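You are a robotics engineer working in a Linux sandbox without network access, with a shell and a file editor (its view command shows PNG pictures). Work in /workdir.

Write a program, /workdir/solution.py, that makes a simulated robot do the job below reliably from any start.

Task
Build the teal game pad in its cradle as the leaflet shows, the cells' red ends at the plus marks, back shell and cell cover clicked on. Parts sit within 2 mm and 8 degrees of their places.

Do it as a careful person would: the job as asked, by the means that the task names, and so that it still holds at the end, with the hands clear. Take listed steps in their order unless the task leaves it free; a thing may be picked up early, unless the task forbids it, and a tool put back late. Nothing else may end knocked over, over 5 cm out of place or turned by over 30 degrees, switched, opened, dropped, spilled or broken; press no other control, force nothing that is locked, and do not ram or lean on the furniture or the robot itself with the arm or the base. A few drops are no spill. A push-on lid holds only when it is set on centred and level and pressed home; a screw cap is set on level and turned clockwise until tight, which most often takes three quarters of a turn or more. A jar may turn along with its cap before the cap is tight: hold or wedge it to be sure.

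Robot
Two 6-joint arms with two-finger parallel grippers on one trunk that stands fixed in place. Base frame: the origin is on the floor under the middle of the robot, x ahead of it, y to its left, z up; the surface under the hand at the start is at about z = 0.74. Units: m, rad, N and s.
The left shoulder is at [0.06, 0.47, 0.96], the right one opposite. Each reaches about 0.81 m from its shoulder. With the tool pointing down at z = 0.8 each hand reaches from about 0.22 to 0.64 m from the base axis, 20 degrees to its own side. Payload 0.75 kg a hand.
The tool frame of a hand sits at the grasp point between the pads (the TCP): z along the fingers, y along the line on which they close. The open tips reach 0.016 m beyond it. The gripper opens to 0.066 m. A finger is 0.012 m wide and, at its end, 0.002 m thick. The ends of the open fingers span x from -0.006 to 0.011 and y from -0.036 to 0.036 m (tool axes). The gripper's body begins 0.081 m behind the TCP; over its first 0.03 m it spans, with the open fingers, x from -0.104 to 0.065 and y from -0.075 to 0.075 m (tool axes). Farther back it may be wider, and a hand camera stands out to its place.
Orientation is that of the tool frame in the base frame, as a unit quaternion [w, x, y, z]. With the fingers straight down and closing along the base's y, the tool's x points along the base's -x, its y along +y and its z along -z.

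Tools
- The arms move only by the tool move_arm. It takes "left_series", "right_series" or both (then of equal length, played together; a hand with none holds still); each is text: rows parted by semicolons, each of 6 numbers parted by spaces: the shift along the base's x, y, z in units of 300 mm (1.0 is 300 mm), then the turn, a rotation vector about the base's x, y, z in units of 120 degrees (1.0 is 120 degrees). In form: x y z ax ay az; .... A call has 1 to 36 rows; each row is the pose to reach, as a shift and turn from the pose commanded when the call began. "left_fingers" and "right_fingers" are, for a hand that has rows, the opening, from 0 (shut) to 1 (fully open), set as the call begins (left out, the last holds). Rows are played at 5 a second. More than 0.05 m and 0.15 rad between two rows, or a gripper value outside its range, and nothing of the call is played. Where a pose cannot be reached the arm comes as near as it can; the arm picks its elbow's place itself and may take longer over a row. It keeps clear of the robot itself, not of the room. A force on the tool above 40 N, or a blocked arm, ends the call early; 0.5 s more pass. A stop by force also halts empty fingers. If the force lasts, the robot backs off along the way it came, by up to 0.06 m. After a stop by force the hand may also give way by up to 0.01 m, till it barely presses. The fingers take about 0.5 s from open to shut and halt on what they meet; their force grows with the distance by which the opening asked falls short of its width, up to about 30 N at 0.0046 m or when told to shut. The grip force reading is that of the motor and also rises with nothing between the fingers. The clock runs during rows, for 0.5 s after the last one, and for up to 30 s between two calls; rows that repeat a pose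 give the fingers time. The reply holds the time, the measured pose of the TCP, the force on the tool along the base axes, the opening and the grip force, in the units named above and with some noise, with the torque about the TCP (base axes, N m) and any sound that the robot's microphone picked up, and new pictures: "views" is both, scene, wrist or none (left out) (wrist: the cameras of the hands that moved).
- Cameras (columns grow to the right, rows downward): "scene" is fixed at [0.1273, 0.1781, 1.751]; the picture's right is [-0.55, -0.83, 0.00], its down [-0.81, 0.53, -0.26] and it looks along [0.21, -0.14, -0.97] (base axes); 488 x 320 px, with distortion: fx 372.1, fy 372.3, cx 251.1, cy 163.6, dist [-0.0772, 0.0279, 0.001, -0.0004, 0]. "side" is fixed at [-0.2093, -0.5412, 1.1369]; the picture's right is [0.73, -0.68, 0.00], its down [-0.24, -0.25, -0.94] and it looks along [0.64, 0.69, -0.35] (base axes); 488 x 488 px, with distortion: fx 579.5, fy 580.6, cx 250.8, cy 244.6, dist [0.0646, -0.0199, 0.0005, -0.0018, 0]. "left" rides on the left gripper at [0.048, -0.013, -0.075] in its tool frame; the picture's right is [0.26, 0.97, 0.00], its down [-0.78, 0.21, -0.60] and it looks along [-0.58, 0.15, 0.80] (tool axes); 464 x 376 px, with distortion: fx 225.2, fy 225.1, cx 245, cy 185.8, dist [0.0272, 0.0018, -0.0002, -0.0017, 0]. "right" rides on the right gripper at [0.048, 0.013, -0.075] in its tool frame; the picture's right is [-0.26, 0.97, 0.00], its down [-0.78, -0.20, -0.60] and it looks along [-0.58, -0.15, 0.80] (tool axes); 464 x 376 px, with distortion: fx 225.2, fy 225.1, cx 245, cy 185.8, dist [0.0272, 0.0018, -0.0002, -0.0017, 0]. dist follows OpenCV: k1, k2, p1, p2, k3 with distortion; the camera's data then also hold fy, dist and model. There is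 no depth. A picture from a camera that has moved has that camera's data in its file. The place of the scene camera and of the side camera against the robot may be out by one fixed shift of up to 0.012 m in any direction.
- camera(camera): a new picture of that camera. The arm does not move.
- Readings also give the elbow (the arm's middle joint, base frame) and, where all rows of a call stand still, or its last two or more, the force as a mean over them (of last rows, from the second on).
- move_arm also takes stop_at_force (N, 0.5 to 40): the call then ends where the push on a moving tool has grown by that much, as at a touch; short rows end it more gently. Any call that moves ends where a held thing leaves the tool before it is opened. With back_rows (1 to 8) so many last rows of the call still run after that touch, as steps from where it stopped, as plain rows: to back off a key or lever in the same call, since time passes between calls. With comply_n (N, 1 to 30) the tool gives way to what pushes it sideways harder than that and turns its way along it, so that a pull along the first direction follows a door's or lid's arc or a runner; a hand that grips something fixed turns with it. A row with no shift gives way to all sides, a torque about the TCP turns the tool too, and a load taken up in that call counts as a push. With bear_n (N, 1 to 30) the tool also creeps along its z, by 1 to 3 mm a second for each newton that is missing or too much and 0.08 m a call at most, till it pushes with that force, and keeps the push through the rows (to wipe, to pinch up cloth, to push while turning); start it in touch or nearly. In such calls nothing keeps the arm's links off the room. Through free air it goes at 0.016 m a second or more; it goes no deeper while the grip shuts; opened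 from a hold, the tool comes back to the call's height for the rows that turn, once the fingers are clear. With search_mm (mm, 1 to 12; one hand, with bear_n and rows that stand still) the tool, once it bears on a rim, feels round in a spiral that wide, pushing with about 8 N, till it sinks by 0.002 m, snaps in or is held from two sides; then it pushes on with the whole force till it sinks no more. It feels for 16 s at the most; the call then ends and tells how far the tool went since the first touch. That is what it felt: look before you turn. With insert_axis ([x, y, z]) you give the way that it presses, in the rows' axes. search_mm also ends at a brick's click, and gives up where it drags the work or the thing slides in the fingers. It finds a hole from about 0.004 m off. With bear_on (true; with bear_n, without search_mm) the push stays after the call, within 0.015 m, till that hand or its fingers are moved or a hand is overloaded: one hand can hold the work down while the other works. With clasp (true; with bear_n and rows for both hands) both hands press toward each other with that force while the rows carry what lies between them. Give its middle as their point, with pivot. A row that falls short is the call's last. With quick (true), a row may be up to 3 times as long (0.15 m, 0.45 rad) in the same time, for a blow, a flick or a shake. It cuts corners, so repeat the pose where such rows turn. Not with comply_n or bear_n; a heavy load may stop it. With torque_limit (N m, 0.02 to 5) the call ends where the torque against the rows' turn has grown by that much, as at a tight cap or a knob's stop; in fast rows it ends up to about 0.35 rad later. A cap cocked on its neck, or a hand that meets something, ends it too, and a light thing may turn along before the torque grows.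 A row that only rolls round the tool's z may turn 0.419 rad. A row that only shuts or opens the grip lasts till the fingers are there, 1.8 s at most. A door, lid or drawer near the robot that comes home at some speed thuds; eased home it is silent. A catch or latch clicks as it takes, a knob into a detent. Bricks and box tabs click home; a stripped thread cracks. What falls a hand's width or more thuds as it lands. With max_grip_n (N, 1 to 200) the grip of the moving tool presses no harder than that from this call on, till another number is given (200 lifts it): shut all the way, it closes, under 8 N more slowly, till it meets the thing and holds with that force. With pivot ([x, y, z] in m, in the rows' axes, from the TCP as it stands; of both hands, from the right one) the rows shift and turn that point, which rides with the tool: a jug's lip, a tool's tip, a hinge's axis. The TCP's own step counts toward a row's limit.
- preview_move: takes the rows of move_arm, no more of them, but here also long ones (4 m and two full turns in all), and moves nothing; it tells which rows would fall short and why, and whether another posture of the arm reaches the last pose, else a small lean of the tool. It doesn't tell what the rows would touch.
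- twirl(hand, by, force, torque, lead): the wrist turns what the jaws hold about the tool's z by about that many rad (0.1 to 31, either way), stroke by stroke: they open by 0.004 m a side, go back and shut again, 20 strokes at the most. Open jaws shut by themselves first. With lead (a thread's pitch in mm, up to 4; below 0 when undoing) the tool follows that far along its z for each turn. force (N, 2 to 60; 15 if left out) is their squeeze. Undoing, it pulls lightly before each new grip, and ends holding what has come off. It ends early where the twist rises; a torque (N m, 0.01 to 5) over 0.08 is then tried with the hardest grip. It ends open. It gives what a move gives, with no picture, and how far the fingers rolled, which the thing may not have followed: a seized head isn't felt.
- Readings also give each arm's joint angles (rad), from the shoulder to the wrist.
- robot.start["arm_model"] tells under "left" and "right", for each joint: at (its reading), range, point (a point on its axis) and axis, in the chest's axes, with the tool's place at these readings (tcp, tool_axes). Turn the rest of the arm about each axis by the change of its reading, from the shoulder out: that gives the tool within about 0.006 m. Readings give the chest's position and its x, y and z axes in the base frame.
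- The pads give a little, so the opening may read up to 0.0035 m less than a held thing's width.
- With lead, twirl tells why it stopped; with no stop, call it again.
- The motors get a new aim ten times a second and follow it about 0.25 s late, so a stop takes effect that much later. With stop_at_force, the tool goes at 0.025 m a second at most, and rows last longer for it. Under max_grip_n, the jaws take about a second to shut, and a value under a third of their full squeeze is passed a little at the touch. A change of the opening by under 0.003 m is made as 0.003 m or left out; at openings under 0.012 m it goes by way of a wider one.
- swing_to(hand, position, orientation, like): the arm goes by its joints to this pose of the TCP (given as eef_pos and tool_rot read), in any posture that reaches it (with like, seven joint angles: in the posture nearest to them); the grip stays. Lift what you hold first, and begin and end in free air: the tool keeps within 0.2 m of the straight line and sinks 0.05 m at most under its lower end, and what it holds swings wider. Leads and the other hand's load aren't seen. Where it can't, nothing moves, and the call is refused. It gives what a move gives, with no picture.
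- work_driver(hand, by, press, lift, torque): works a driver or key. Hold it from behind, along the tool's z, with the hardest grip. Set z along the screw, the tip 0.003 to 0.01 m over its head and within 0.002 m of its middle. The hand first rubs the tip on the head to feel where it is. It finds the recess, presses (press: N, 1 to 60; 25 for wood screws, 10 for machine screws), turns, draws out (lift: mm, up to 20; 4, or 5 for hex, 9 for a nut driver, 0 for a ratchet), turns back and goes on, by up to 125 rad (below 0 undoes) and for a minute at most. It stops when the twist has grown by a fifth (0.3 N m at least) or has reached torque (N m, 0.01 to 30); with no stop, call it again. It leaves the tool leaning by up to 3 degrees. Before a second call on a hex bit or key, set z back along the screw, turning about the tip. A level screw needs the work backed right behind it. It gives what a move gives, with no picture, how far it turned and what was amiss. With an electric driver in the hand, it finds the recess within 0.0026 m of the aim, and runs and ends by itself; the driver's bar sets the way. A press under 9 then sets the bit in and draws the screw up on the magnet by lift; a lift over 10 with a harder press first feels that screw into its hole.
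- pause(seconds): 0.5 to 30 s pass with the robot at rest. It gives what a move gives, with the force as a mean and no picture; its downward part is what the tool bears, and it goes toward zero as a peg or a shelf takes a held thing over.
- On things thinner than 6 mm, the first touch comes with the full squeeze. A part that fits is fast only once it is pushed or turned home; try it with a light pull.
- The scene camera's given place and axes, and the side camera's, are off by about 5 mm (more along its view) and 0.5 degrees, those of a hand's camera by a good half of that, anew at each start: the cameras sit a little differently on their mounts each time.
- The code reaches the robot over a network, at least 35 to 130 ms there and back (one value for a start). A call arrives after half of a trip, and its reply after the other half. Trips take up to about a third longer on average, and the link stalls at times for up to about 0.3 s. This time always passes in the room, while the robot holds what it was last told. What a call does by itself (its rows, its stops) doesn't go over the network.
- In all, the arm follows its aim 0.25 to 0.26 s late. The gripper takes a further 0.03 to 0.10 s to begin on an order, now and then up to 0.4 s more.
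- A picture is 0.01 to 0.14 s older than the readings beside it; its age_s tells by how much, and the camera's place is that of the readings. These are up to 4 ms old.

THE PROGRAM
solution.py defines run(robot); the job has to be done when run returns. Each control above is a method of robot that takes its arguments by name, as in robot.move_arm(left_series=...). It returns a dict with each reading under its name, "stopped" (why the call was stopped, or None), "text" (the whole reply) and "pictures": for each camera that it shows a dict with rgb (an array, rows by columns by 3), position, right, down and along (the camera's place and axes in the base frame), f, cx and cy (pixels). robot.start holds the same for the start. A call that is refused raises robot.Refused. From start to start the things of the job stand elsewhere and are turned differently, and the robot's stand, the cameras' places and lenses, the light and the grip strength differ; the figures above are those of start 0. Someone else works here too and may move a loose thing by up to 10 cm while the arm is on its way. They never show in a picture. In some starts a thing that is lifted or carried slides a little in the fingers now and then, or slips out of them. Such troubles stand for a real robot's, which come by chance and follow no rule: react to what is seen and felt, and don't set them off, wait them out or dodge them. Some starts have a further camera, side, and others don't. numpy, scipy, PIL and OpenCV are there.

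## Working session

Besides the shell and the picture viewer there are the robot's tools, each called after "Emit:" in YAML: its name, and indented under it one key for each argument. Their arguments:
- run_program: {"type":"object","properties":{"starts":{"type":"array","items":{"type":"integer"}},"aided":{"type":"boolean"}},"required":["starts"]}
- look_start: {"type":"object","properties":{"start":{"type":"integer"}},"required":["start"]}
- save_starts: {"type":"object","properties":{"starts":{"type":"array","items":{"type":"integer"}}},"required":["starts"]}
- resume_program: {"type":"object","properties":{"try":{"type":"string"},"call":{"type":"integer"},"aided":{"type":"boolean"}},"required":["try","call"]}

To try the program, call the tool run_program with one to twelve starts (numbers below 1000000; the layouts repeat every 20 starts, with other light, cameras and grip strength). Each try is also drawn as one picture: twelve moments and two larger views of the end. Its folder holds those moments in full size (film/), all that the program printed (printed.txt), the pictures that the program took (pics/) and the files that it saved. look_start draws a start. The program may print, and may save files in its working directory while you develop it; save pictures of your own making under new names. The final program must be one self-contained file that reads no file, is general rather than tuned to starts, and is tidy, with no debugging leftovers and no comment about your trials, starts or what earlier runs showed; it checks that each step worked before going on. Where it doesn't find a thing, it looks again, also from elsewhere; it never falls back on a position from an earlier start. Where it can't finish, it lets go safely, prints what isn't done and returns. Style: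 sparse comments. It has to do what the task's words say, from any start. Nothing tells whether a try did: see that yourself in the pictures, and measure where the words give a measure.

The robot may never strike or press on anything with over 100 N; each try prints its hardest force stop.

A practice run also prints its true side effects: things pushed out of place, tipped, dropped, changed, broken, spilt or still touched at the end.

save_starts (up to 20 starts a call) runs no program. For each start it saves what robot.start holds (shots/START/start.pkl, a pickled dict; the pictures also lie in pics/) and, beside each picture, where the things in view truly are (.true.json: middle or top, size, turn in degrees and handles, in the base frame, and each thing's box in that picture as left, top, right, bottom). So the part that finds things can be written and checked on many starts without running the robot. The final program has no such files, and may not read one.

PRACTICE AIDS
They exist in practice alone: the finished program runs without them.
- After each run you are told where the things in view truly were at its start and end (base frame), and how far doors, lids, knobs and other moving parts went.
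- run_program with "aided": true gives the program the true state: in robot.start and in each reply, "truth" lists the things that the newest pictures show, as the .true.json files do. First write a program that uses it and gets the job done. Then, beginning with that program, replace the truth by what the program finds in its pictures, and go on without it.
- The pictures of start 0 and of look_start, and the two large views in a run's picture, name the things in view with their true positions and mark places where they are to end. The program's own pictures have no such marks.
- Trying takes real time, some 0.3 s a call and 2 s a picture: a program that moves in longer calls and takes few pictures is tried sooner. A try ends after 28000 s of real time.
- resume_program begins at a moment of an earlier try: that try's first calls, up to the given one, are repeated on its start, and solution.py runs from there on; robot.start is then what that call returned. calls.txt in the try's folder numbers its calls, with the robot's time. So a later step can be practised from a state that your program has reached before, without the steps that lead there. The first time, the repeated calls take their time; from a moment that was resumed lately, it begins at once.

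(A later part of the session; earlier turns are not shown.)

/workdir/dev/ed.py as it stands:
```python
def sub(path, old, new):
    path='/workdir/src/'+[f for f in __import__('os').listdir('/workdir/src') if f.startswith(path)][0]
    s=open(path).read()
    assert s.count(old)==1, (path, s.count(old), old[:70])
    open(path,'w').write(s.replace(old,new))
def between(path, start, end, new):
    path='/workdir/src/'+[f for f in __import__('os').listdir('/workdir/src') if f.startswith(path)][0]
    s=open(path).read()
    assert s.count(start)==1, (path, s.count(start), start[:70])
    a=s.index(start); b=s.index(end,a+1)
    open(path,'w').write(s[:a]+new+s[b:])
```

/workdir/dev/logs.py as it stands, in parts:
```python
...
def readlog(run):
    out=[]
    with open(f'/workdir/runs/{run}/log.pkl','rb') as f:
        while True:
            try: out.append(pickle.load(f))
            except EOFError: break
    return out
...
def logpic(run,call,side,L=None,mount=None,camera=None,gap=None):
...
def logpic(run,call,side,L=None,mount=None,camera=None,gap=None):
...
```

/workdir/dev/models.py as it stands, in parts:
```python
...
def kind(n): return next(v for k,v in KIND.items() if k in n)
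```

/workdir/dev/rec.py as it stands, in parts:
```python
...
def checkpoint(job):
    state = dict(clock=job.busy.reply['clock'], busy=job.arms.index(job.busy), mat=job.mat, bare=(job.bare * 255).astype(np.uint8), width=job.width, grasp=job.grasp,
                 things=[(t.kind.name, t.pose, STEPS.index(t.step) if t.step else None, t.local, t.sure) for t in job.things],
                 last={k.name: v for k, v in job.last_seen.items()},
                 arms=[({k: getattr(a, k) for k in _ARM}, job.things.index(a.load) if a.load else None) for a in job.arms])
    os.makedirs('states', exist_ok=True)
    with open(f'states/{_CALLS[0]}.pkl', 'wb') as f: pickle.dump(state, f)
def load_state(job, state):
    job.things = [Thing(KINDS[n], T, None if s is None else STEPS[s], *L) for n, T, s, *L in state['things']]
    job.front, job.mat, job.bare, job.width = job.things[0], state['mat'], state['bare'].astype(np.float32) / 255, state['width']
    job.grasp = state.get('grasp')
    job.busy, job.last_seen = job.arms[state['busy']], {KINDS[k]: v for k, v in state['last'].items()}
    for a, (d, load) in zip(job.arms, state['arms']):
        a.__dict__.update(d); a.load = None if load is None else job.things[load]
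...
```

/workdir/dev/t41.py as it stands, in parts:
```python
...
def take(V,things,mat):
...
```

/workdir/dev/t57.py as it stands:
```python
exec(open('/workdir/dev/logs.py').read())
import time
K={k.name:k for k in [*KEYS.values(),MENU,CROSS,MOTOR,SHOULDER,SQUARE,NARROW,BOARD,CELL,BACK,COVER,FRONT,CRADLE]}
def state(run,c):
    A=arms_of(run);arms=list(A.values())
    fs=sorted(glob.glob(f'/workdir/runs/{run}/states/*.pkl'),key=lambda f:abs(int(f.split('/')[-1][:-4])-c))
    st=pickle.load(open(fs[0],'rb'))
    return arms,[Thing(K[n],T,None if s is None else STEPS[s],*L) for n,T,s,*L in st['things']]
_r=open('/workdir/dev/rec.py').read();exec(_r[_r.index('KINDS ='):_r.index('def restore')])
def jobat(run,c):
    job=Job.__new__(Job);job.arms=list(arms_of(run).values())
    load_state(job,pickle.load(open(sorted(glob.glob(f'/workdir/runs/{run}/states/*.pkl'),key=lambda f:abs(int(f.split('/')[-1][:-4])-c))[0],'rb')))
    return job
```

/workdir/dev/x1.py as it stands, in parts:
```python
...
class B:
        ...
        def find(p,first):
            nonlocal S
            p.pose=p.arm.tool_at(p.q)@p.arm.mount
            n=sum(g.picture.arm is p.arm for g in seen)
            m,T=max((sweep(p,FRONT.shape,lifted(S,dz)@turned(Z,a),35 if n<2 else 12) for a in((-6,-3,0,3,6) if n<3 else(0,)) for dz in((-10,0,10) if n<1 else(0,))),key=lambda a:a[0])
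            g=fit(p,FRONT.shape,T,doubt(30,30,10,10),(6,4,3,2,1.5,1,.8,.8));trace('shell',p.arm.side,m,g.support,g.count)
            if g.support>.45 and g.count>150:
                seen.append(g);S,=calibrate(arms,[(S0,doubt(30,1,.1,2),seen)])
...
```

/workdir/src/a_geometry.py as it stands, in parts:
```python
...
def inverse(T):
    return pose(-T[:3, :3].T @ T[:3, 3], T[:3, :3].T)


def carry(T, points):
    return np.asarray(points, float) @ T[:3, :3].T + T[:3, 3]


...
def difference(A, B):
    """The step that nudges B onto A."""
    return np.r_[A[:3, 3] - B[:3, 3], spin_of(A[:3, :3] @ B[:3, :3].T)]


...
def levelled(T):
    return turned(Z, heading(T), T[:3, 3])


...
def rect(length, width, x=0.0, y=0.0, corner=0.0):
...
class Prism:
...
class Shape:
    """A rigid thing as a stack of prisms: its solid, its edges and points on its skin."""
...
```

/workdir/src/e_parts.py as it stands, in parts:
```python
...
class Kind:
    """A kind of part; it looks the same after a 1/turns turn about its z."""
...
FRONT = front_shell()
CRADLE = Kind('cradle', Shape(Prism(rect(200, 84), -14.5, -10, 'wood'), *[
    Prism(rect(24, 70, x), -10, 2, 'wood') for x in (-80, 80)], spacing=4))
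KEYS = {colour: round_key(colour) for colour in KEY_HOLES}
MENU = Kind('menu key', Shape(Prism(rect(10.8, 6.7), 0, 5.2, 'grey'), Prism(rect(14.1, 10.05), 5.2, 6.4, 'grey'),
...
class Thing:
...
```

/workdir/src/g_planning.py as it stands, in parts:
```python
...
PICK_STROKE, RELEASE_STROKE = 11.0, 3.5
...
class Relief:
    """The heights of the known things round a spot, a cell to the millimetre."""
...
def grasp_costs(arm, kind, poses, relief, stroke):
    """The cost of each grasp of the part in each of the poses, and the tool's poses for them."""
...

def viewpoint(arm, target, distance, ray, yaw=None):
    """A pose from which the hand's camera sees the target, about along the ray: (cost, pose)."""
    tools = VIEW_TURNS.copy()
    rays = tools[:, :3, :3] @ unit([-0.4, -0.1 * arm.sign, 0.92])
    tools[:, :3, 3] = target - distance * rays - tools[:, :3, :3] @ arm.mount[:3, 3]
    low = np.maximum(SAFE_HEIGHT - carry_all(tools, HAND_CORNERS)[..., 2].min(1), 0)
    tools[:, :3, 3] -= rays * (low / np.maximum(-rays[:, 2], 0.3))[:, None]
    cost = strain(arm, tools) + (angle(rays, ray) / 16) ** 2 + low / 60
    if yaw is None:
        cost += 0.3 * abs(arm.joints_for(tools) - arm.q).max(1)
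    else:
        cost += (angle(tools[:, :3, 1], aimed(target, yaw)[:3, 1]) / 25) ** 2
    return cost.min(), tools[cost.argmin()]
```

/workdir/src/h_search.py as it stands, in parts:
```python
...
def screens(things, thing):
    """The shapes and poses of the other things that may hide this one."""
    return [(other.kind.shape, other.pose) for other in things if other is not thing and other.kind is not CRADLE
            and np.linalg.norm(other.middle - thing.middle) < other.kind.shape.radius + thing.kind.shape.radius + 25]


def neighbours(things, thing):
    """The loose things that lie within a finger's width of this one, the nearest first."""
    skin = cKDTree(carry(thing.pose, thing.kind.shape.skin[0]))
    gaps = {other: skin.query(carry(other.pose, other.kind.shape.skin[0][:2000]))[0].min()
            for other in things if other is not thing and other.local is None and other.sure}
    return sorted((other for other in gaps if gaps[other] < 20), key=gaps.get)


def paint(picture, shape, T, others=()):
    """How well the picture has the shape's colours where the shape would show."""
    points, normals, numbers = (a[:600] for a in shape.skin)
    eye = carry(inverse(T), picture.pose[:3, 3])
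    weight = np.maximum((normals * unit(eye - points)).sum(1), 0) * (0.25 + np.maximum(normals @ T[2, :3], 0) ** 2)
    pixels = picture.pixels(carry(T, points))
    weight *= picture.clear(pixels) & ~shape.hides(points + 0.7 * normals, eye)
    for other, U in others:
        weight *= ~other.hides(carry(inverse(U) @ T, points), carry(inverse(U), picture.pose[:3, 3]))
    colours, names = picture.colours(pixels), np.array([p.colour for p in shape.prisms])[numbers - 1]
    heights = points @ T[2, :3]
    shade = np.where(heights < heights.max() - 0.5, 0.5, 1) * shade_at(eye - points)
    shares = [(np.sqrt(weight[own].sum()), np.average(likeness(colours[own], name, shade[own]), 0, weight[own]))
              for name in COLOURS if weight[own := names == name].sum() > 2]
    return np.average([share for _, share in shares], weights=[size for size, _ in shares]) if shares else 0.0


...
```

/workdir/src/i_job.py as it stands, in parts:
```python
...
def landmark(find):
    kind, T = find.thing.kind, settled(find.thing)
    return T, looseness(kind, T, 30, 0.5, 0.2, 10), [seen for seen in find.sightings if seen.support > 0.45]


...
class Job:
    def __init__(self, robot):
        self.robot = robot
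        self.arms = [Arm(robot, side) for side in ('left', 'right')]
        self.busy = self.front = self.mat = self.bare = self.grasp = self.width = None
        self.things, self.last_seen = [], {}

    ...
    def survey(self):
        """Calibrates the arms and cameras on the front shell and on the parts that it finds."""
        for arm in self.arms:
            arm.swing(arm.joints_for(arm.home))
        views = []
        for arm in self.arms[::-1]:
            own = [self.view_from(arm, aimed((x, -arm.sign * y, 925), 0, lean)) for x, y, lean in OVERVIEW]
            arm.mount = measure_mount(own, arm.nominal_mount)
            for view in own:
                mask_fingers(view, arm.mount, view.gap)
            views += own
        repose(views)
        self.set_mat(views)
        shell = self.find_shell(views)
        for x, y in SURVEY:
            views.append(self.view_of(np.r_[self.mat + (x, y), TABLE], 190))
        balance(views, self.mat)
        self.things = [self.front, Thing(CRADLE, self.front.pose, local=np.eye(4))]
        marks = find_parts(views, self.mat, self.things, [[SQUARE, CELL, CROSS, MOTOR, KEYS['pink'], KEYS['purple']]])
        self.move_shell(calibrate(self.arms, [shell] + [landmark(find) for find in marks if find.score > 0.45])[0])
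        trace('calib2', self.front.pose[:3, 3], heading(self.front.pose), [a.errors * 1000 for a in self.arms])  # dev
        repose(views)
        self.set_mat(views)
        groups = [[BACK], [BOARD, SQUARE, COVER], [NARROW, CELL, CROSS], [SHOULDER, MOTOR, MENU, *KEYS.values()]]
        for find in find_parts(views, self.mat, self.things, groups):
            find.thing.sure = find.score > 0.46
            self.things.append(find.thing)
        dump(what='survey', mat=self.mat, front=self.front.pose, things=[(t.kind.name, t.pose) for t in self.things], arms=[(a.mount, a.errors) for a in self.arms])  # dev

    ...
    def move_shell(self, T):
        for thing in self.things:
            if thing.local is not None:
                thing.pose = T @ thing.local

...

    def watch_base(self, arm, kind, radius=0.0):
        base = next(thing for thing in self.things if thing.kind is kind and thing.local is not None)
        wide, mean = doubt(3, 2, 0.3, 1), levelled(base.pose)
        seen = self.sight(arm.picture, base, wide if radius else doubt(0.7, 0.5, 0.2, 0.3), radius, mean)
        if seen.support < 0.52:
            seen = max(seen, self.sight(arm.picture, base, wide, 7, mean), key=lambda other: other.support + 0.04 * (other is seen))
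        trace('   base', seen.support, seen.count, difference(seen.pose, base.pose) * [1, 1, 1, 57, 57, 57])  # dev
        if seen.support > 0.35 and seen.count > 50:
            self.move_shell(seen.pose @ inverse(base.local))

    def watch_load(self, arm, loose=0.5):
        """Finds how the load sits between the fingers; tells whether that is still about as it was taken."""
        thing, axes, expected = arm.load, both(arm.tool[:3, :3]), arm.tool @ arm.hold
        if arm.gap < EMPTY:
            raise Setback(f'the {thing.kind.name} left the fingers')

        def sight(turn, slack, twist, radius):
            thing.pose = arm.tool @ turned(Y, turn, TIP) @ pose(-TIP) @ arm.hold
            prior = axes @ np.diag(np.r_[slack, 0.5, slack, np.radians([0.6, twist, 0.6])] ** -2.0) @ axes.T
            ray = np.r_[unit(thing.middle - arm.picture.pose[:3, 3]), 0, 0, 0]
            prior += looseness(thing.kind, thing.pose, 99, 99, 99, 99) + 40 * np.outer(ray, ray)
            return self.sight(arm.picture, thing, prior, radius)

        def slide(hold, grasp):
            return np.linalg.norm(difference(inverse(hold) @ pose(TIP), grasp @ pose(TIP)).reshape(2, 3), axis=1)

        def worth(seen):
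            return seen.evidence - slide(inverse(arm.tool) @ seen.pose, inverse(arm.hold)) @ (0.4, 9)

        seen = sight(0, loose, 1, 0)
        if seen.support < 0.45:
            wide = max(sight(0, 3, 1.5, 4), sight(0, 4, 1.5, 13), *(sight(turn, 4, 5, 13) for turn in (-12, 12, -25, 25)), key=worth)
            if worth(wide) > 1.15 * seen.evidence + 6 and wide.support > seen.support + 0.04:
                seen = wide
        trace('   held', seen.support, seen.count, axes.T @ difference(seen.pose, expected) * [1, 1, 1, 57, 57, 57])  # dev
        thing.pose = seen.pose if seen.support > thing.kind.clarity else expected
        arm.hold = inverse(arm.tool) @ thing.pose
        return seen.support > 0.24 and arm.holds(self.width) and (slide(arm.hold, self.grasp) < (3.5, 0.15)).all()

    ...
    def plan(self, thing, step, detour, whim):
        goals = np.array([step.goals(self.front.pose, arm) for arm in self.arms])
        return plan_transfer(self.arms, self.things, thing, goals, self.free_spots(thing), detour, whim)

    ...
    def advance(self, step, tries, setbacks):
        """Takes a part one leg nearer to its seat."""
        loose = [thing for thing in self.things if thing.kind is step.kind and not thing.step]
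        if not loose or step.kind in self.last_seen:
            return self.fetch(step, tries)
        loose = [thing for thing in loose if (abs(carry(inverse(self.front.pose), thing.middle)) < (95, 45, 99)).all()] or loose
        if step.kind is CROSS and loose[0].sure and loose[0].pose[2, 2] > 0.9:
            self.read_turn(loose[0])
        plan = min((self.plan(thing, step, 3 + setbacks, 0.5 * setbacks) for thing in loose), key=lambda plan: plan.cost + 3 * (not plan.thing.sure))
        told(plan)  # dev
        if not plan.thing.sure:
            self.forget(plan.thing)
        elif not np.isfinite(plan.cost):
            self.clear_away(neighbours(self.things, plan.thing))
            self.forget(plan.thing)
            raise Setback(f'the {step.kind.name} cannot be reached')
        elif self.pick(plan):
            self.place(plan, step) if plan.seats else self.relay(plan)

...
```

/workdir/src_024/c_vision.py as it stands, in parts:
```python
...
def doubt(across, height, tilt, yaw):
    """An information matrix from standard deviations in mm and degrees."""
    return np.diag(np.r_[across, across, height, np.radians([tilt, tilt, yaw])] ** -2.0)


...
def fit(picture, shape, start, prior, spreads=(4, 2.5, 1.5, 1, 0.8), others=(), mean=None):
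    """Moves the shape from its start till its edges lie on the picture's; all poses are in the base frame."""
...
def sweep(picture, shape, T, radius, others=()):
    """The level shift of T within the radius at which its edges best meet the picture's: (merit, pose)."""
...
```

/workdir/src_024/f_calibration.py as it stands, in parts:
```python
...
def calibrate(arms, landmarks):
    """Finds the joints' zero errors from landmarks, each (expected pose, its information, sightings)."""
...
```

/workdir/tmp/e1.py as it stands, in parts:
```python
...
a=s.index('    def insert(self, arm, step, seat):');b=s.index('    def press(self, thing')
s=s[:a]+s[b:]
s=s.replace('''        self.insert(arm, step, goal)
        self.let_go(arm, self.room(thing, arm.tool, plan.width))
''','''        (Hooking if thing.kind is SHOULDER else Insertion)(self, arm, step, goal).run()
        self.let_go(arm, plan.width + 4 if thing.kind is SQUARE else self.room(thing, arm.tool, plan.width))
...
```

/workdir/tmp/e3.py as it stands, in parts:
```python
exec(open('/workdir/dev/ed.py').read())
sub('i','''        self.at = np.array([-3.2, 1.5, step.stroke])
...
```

```bash
cd /workdir && python - <<'E'
exec(open('/workdir/dev/ed.py').read())
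between('e',"CRADLE = Kind(","KEYS = {","""PLATE = Prism(rect(199, 83.1), -14.6, -9.9, 'wood')
CRADLE = Kind('cradle', Shape(PLATE, *[Prism(rect(24, 70, x), -9.9, 2, 'wood') for x in (-80, 80)], spacing=4))
CRADLED = Shape(*FRONT.shape.prisms, PLATE, spacing=1.5)
""")
between('i',"    def watch_base(","    def watch_load(",'''    def watch_base(self, arm, kind, radius=0.0):
        """Finds the shell anew; the cradle and the surveyed place keep the fit from settling on wrong edges."""
        base = next(thing for thing in self.things if thing.kind is kind and thing.local is not None)
        picture, others, usual = arm.picture, screens(self.things, base), self.surveyed @ base.local
        shape, prior = CRADLED if kind is FRONT else kind.shape, doubt(3, 2, 0.3, 1) if radius else doubt(0.7, 0.5, 0.2, 0.3)

        def rough_fit(start):
            return fit(picture, shape, start, prior, (3, 2, 1.5, 1), others, levelled(start))

        def worth(seen):
            return seen.support - 0.025 * max(np.linalg.norm(difference(seen.pose, usual)[:3]) - 1, 0) + 0.03 * (seen is tracked)

        rough = tracked = rough_fit(base.pose)
        if radius or worth(tracked) < 0.63:
            rough = max(tracked, rough_fit(usual), rough_fit(sweep(picture, shape, usual, radius + 4, others)[1]), key=worth)
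        seen = fit(picture, kind.shape, rough.pose, prior, (1.5, 1, 0.8, 0.8), others, levelled(rough.pose))
        shown(seen, base)  # dev
        trace('   base', rough.support, seen.support, seen.count, difference(seen.pose, usual) * [1, 1, 1, 57, 57, 57])  # dev
        if worth(rough) > 0.33 and rough.count > 50:
            self.move_shell(seen.pose @ inverse(base.local))
        elif radius:
            self.move_shell(self.surveyed)

''')
sub('i',"        self.move_shell(calibrate(self.arms, [shell] + [landmark(find) for find in marks if find.score > 0.45])[0])\n",
"        self.surveyed = levelled(calibrate(self.arms, [shell] + [landmark(find) for find in marks if find.score > 0.45])[0])\n        self.move_shell(self.surveyed)\n")
sub('i',"self.busy = self.front = self.mat","self.busy = self.front = self.surveyed = self.mat")
between('h',"def neighbours(","def paint(","")
sub('g',"def viewpoint(",'''def obstacles(arms, things, thing):
    """The loose things near this one, first those without which it is easiest to take."""
    skin = cKDTree(carry(thing.pose, thing.kind.shape.skin[0]))
    gaps = {other: skin.query(carry(other.pose, other.kind.shape.skin[0][:2000]))[0].min()
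            for other in things if other is not thing and other.local is None and other.sure}

    def ease(without):
        relief = Relief([other for other in things if other not in (thing, without)], thing.middle)
        return min(grasp_costs(arm, thing.kind, thing.pose @ thing.kind.symmetries, relief, PICK_STROKE / 2)[0].min() for arm in arms)

    costs = {other: ease(other) for other in gaps if gaps[other] < 110}
    return sorted((other for other in costs if np.isfinite(costs[other]) or gaps[other] < 40), key=lambda other: (costs[other], gaps[other]))


def viewpoint(''')
sub('i',"neighbours(self.things, plan.thing)","obstacles(self.arms, self.things, plan.thing)")
s=open('/workdir/dev/rec.py').read()
s=s.replace("width=job.width, grasp=job.grasp,","width=job.width, grasp=job.grasp, surveyed=job.surveyed,").replace("    job.grasp = state.get('grasp')\n","    job.grasp = state.get('grasp'); job.surveyed = state.get('surveyed', levelled(job.front.pose))\n")
open('/workdir/dev/rec.py','w').write(s)
E
grep -n "def trace\|def shown\|def dump" dev/eng.py
cat > dev/t96.py <<'E'
exec(open('/workdir/dev/t57.py').read())
out=[]
def trace(*a): out.append(a)
def shown(*a): pass
run=sys.argv[1];anchor=levelled(jobat(run,0).front.pose);lo,hi=int(sys.argv[2]),int(sys.argv[3])
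L=readlog(run);states=sorted(int(f.split('/')[-1][:-4]) for f in glob.glob(f'/workdir/runs/{run}/states/*.pkl'))
S=[l for l in L if l['what']=='sight'];last=anchor;lastc=-9;rows=[];T0=0
fresh={int(m) for m in __import__('re').findall(r'\[(\d+)\]\s+RUN \w[\w ]+ \[[^\]]*? [2-9]\d\.',open(f'/workdir/runs/{run}/trace.txt').read())}
for c in sorted({l['call'] for l in S if l['kind']=='front shell' and lo<=l['call']<=hi}):
    old=max([m for m in S if m['kind']=='front shell' and m['call']==c],key=lambda m:m['support'])
    held=[m for m in S if m['kind']!='front shell' and m['call']==c]
    job=jobat(run,max(s for s in states if s<=c) if held else min([s for s in states if s>=c]+[states[-1]]));job.surveyed=anchor
    job.things=[t for t in job.things if t.local is not None]+[Thing(K[m['kind']],m['pose']) for m in held[-1:]]
    job.move_shell(last);a=job.arms[old['side']=='right'];a.picture=logpic(run,c,old['side'],L,old['mount'],old['camera'])
    radius=4 if not held or c-lastc>2 else 0
    t0=time.time();job.watch_base(a,FRONT,radius);T0+=time.time()-t0;last=job.front.pose;lastc=c
    rows.append((c,radius,old['support'],out[-1][1],out[-1][2],*difference(old['pose'],anchor)[:3],*difference(last,anchor)[:3]))
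R=np.array(rows);d=np.linalg.norm(R[:,5:8]-R[:,8:11],axis=1);good=R[:,2]>.7
print(run,len(R),'ms',round(1000*T0/len(R)),'good old: median diff %.2f 90%% %.2f'%(np.median(d[good]),np.percentile(d[good],90)),'support old %.3f new %.3f'%(R[:,2].mean(),R[:,4].mean()),'far(>3) old',(np.linalg.norm(R[:,5:8],axis=1)>3).sum(),'new',(np.linalg.norm(R[:,8:11],axis=1)>3).sum())
bad=R[(R[:,4]<R[:,2]-.06)&(d>1)&(np.linalg.norm(R[:,5:8],axis=1)<np.linalg.norm(R[:,8:11],axis=1)+1)]
for r in bad[:8]: print('  ',r.round(2))
E
for r in 62 65 70; do python dev/t96.py 027_start$r 49 999; done
```

```text
4:def trace(*a): pass
6:def shown(*a): pass
027_start62 260 ms 218 good old: median diff 0.03 90% 0.52 support old 0.652 new 0.653 far(>3) old 1 new 1
027_start65 353 ms 189 good old: median diff 0.02 90% 0.31 support old 0.683 new 0.714 far(>3) old 165 new 0
   [389.     0.     0.76   0.53   0.68   0.62  -0.98   0.46   0.01  -0.22  -0.34]
   [390.     0.     0.79   0.58   0.66   0.62  -0.75   0.56   0.03   0.15  -0.23]
   [391.     0.     0.77   0.55   0.59   0.54  -1.1    0.48  -0.35  -0.07  -0.73]
   [529.     0.     0.78   0.61   0.64   0.52  -0.93   0.67  -0.13  -1.23  -0.53]
   [530.     0.     0.79   0.59   0.62   0.71  -0.91   0.59   0.08  -1.22  -0.6 ]
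   [531.     0.     0.77   0.54   0.6    1.14  -0.48   0.7    0.42  -0.97  -0.5 ]
   [532.     0.     0.78   0.64   0.62   1.4   -0.27   0.66   0.74  -0.81  -0.46]
   [533.     0.     0.8    0.67   0.63   1.32  -0.27   0.86   0.8   -1.18  -0.04]
027_start70 241 ms 210 good old: median diff 0.02 90% 0.13 support old 0.675 new 0.693 far(>3) old 26 new 3
   [658.     4.     0.75   0.75   0.66   1.05  -0.76  -0.11   1.07   1.1    0.14]
   [707.     4.     0.64   0.62   0.57   0.53  -1.5    0.2    0.61   0.04   0.12]
```

```bash
cd /workdir && wc -l src/*.py dev/rec.py && ls runs | tail
```

```text
   227 src/a_geometry.py
   255 src/b_arm.py
   217 src/c_vision.py
    87 src/d_fingers.py
   192 src/e_parts.py
    46 src/f_calibration.py
   188 src/g_planning.py
   285 src/h_search.py
   641 src/i_job.py
    63 dev/rec.py
  2201 total
026_start519
026_start530
026_start533
026_start536
027_start61
027_start62
027_start63
027_start64
027_start65
027_start70
```

```bash
cd /workdir && grep -n "def \|^class " src/*.py
```

```text
src/a_geometry.py:19:def unit(v):
src/a_geometry.py:24:def spin(vector):
src/a_geometry.py:28:def spin_of(matrix):
src/a_geometry.py:32:def pose(at=(0, 0, 0), turn=None):
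src/a_geometry.py:40:def turned(axis, degrees, at=(0, 0, 0)):
src/a_geometry.py:44:def inverse(T):
src/a_geometry.py:48:def carry(T, points):
src/a_geometry.py:52:def carry_all(poses, points):
src/a_geometry.py:56:def lifted(T, height):
src/a_geometry.py:62:def nudged(T, step):
src/a_geometry.py:67:def shifted(T, shift):
src/a_geometry.py:71:def difference(A, B):
src/a_geometry.py:76:def angle(a, b):
src/a_geometry.py:80:def levelled(T):
src/a_geometry.py:84:def heading(T):
src/a_geometry.py:88:def disc(diameter, x=0.0, y=0.0):
src/a_geometry.py:93:def rect(length, width, x=0.0, y=0.0, corner=0.0):
src/a_geometry.py:102:def plus(length, width, x=0.0, y=0.0):
src/a_geometry.py:108:class Prism:
src/a_geometry.py:117:class Shape:
src/a_geometry.py:121:    def __init__(self, *prisms, spacing=1.0):
src/a_geometry.py:132:    def _fill(self):
src/a_geometry.py:143:    def inside(self, points):
src/a_geometry.py:150:    def _along(self, a, b):
src/a_geometry.py:154:    def _trace(self):
src/a_geometry.py:157:        def add(a, b, first, second, smooth):
src/a_geometry.py:185:    def skin(self):
src/a_geometry.py:198:    def corners(self):
src/a_geometry.py:202:    def centroid(self):
src/a_geometry.py:208:    def hides(self, points, eye):
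src/a_geometry.py:222:    def facing(self, eye):
src/b_arm.py:15:class Setback(Exception):
src/b_arm.py:19:def about(axis, angles):
src/b_arm.py:23:def aimed(at, yaw=0.0, lean=0.0):
src/b_arm.py:28:class Arm:
src/b_arm.py:31:    def __init__(self, robot, side):
src/b_arm.py:50:    def forward(self, q):
src/b_arm.py:60:    def backward(self, T):
src/b_arm.py:72:    def tool_at(self, q):
src/b_arm.py:75:    def joints_for(self, T):
src/b_arm.py:79:    def tool(self):
src/b_arm.py:83:    def play(q):
src/b_arm.py:90:    def note(self, reply):
src/b_arm.py:108:    def swing(self, q):
src/b_arm.py:116:    def lose_aim(self):
src/b_arm.py:119:    def bounded(self, q):
src/b_arm.py:127:    def leads(self, path):
src/b_arm.py:138:    def play_rows(self, aims, opening=None, look=False, **options):
src/b_arm.py:166:    def follow(self, path, rest=1, free=True, **options):
src/b_arm.py:179:    def stay(self, rows=1, **options):
src/b_arm.py:182:    def relax(self):
src/b_arm.py:187:    def jacobian(self, q, point=(0, 0, 0)):
src/b_arm.py:191:    def push(self, newtons, **options):
src/b_arm.py:205:    def line(self, T, step=12.0, start=None):
src/b_arm.py:212:    def creep(self, tools):
src/b_arm.py:222:    def arc(self, q, start):
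src/b_arm.py:228:    def go(self, T, step=6.0, **options):
src/b_arm.py:231:    def headroom(self, T):
src/b_arm.py:238:    def travel(self, T, **options):
src/b_arm.py:254:    def holds(self, width):
src/c_vision.py:5:class Picture:
src/c_vision.py:8:    def __init__(self, shot):
src/c_vision.py:22:    def smooth(self):
src/c_vision.py:25:    def colours(self, pixels):
src/c_vision.py:33:    def edge_maps(self):
src/c_vision.py:40:    def project(self, points):
src/c_vision.py:49:    def pixels(self, points):
src/c_vision.py:52:    def rays(self, pixels):
src/c_vision.py:57:    def on_plane(self, pixels, height):
src/c_vision.py:61:    def framed(self, pixels, margin=3):
src/c_vision.py:64:    def clear(self, pixels, margin=3):
src/c_vision.py:70:def sample(image, pixels):
src/c_vision.py:76:def visible_edges(picture, shape, T, others=()):
src/c_vision.py:86:def distinct_edges(picture, shape, T, k):
src/c_vision.py:99:def edge_frames(picture, T, points, tangents):
src/c_vision.py:107:def nearest_edges(picture, uv, normals, spread):
src/c_vision.py:125:def pixel_motion(picture, T, P, normals):
src/c_vision.py:132:def edge_equations(picture, T, points, tangents, spread):
src/c_vision.py:140:class Sighting:
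src/c_vision.py:149:    def __post_init__(self):
src/c_vision.py:154:def doubt(across, height, tilt, yaw):
src/c_vision.py:159:def both(R):
src/c_vision.py:163:def fit(picture, shape, start, prior, spreads=(4, 2.5, 1.5, 1, 0.8), others=(), mean=None):
src/c_vision.py:188:def sweep(picture, shape, T, radius, others=()):
src/c_vision.py:210:def squareness(picture, T):
src/d_fingers.py:8:def finger_section(z):
src/d_fingers.py:19:def finger_skin():
src/d_fingers.py:27:def box_skin(low, high):
src/d_fingers.py:36:def on_fingers(points, gap):
src/d_fingers.py:41:def mask_fingers(picture, mount, gap):
src/d_fingers.py:52:def finger_outline():
src/d_fingers.py:64:def measure_mount(pictures, nominal):
src/e_parts.py:11:class Grip:
src/e_parts.py:21:class Kind:
src/e_parts.py:32:    def clarity(self):
src/e_parts.py:37:    def symmetries(self):
src/e_parts.py:40:    def tumble(self, T):
src/e_parts.py:45:    def rests(self):
src/e_parts.py:60:    def grasps(self):
src/e_parts.py:75:def front_shell():
src/e_parts.py:89:def round_key(colour):
src/e_parts.py:95:def contact_pad(name, outline, dots, turns, grips):
src/e_parts.py:100:def circuit_board():
src/e_parts.py:149:class Step:
src/e_parts.py:163:    def goals(self, shell, arm):
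src/e_parts.py:166:    def nearest_seat(self, local):
src/e_parts.py:183:class Thing:
src/e_parts.py:191:    def middle(self):
src/f_calibration.py:5:def trust(sighting):
src/f_calibration.py:13:def seen_pose(sighting):
src/f_calibration.py:19:def calibrate(arms, landmarks):
src/g_planning.py:15:class Relief:
src/g_planning.py:20:    def __init__(self, things, spot):
src/g_planning.py:28:    def cells(self, points):
src/g_planning.py:32:    def above(self, points, radius):
src/g_planning.py:39:    def footing(self, shape, T):
src/g_planning.py:43:    def clash(self, shape, poses):
src/g_planning.py:48:    def crowding(self, tools, widths, stroke):
src/g_planning.py:60:    def stroke(self, tool, width):
src/g_planning.py:65:def strain(arm, tools):
src/g_planning.py:78:def grasp_costs(arm, kind, poses, relief, stroke):
src/g_planning.py:96:def cheapest(cost, tools):
src/g_planning.py:104:class Transfer:
src/g_planning.py:114:    def __post_init__(self):
src/g_planning.py:118:def leaning_on(rest, shape, tilts):
src/g_planning.py:124:def plan_transfer(arms, things, thing, goals, spots, detour, whim=0.0):
src/g_planning.py:130:    def costs(poses, relief, stroke):
src/g_planning.py:162:def obstacles(arms, things, thing):
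src/g_planning.py:168:    def ease(without):
src/g_planning.py:176:def viewpoint(arm, target, distance, ray, yaw=None):
src/h_search.py:16:def shade_at(way):
src/h_search.py:21:def likeness(colours, name, shade=1.0):
src/h_search.py:31:def balance(views, mat):
src/h_search.py:47:def bench_cells(points):
src/h_search.py:52:def mosaic(views, colour, height):
src/h_search.py:70:def peaks(response, count, apart):
src/h_search.py:76:def plan_view(shape, T):
src/h_search.py:88:def screens(things, thing):
src/h_search.py:94:def paint(picture, shape, T, others=()):
src/h_search.py:111:def ranked(views, middle, radius, others):
src/h_search.py:115:    def worth(view):
src/h_search.py:126:def looseness(kind, T, across, height, tilt, yaw):
src/h_search.py:134:class Find:
src/h_search.py:140:def examine(views, kind, guess, others, height=1.5, tilt=0.7):
src/h_search.py:157:def overlap(thing, other):
src/h_search.py:162:def likely_spots(views, kind, rests, area, count):
src/h_search.py:184:def leanings(T):
src/h_search.py:190:def settled(thing):
src/h_search.py:197:def agreement(views, shape, T, others):
src/h_search.py:203:def promise(views, kind, guesses, things, anyhow):
src/h_search.py:220:def search(views, kind, things, area, anyhow=False):
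src/h_search.py:242:def assign(finds, things, wanted):
src/h_search.py:253:def search_area(mat, things):
src/h_search.py:264:def find_mat(views):
src/h_search.py:271:def needed(kind):
src/h_search.py:275:def find_parts(views, mat, things, groups):
src/i_job.py:14:def slanted(azimuth, slant):
src/i_job.py:18:def landmark(find):
src/i_job.py:23:def repose(views):
src/i_job.py:28:class Insertion:
src/i_job.py:33:    def __init__(self, job, arm, step, seat):
src/i_job.py:38:    def tool(self, height, shift=(-0.3, 0), turn=(0, 0, 0)):
src/i_job.py:41:    def hover(self, height):
src/i_job.py:44:    def look(self, radius=0.0):
src/i_job.py:54:    def wiggle(self, height, count):
src/i_job.py:65:    def lower(self, height):
src/i_job.py:69:    def drive(self, height, newtons):
src/i_job.py:74:    def sink(self):
src/i_job.py:91:    def run(self):
src/i_job.py:112:class Hooking(Insertion):
src/i_job.py:117:    def __init__(self, job, arm, step, seat):
src/i_job.py:121:    def hover(self, height):
src/i_job.py:125:    def slide(self, *target, sway=0.0):
src/i_job.py:134:    def sink(self):
src/i_job.py:151:class Job:
src/i_job.py:152:    def __init__(self, robot):
src/i_job.py:160:    def use(self, arm):
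src/i_job.py:165:    def view_from(self, arm, T):
src/i_job.py:170:    def view_of(self, target, distance=160, ray=slanted(0, 12)):
src/i_job.py:175:    def survey(self):
src/i_job.py:205:    def set_mat(self, views):
src/i_job.py:211:    def find_shell(self, views):
src/i_job.py:244:    def move_shell(self, T):
src/i_job.py:249:    def sight(self, picture, thing, prior, radius=0.0, mean=None):
src/i_job.py:256:    def watch_base(self, arm, kind, radius=0.0):
src/i_job.py:262:        def rough_fit(start):
src/i_job.py:265:        def worth(seen):
src/i_job.py:279:    def watch_load(self, arm, loose=0.5):
src/i_job.py:285:        def sight(turn, slack, twist, radius):
src/i_job.py:292:        def slide(hold, grasp):
src/i_job.py:295:        def worth(seen):
src/i_job.py:308:    def read_turn(self, thing):
src/i_job.py:320:    def forget(self, thing):
src/i_job.py:324:    def seek(self, kind, tries):
src/i_job.py:346:    def free_spots(self, thing):
src/i_job.py:359:    def room(self, thing, tool, width):
src/i_job.py:363:    def pick(self, plan):
src/i_job.py:371:        def look(radius):
src/i_job.py:409:    def let_go(self, arm, opening):
src/i_job.py:418:    def put_down(self, arm, goal):
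src/i_job.py:427:    def set_aside(self, arm):
src/i_job.py:439:    def press(self, thing, newtons, whim):
src/i_job.py:461:    def locate(self, view, base):
src/i_job.py:466:    def misfit(self, thing, step, cameras):
src/i_job.py:479:    def inspect(self, thing, step, seat):
src/i_job.py:494:    def review(self, kinds):
src/i_job.py:506:    def secure(self, thing, step, seat, snaps):
src/i_job.py:522:    def snaps(self):
src/i_job.py:525:    def place(self, plan, step):
src/i_job.py:532:    def plan(self, thing, step, detour, whim):
src/i_job.py:536:    def relay(self, plan):
src/i_job.py:542:    def clear_away(self, things):
src/i_job.py:552:    def fetch(self, step, tries):
src/i_job.py:563:    def advance(self, step, tries, setbacks):
src/i_job.py:582:    def recover(self):
src/i_job.py:593:    def open_steps(self):
src/i_job.py:596:    def build(self):
src/i_job.py:614:    def finish(self):
src/i_job.py:625:def run(robot):
```

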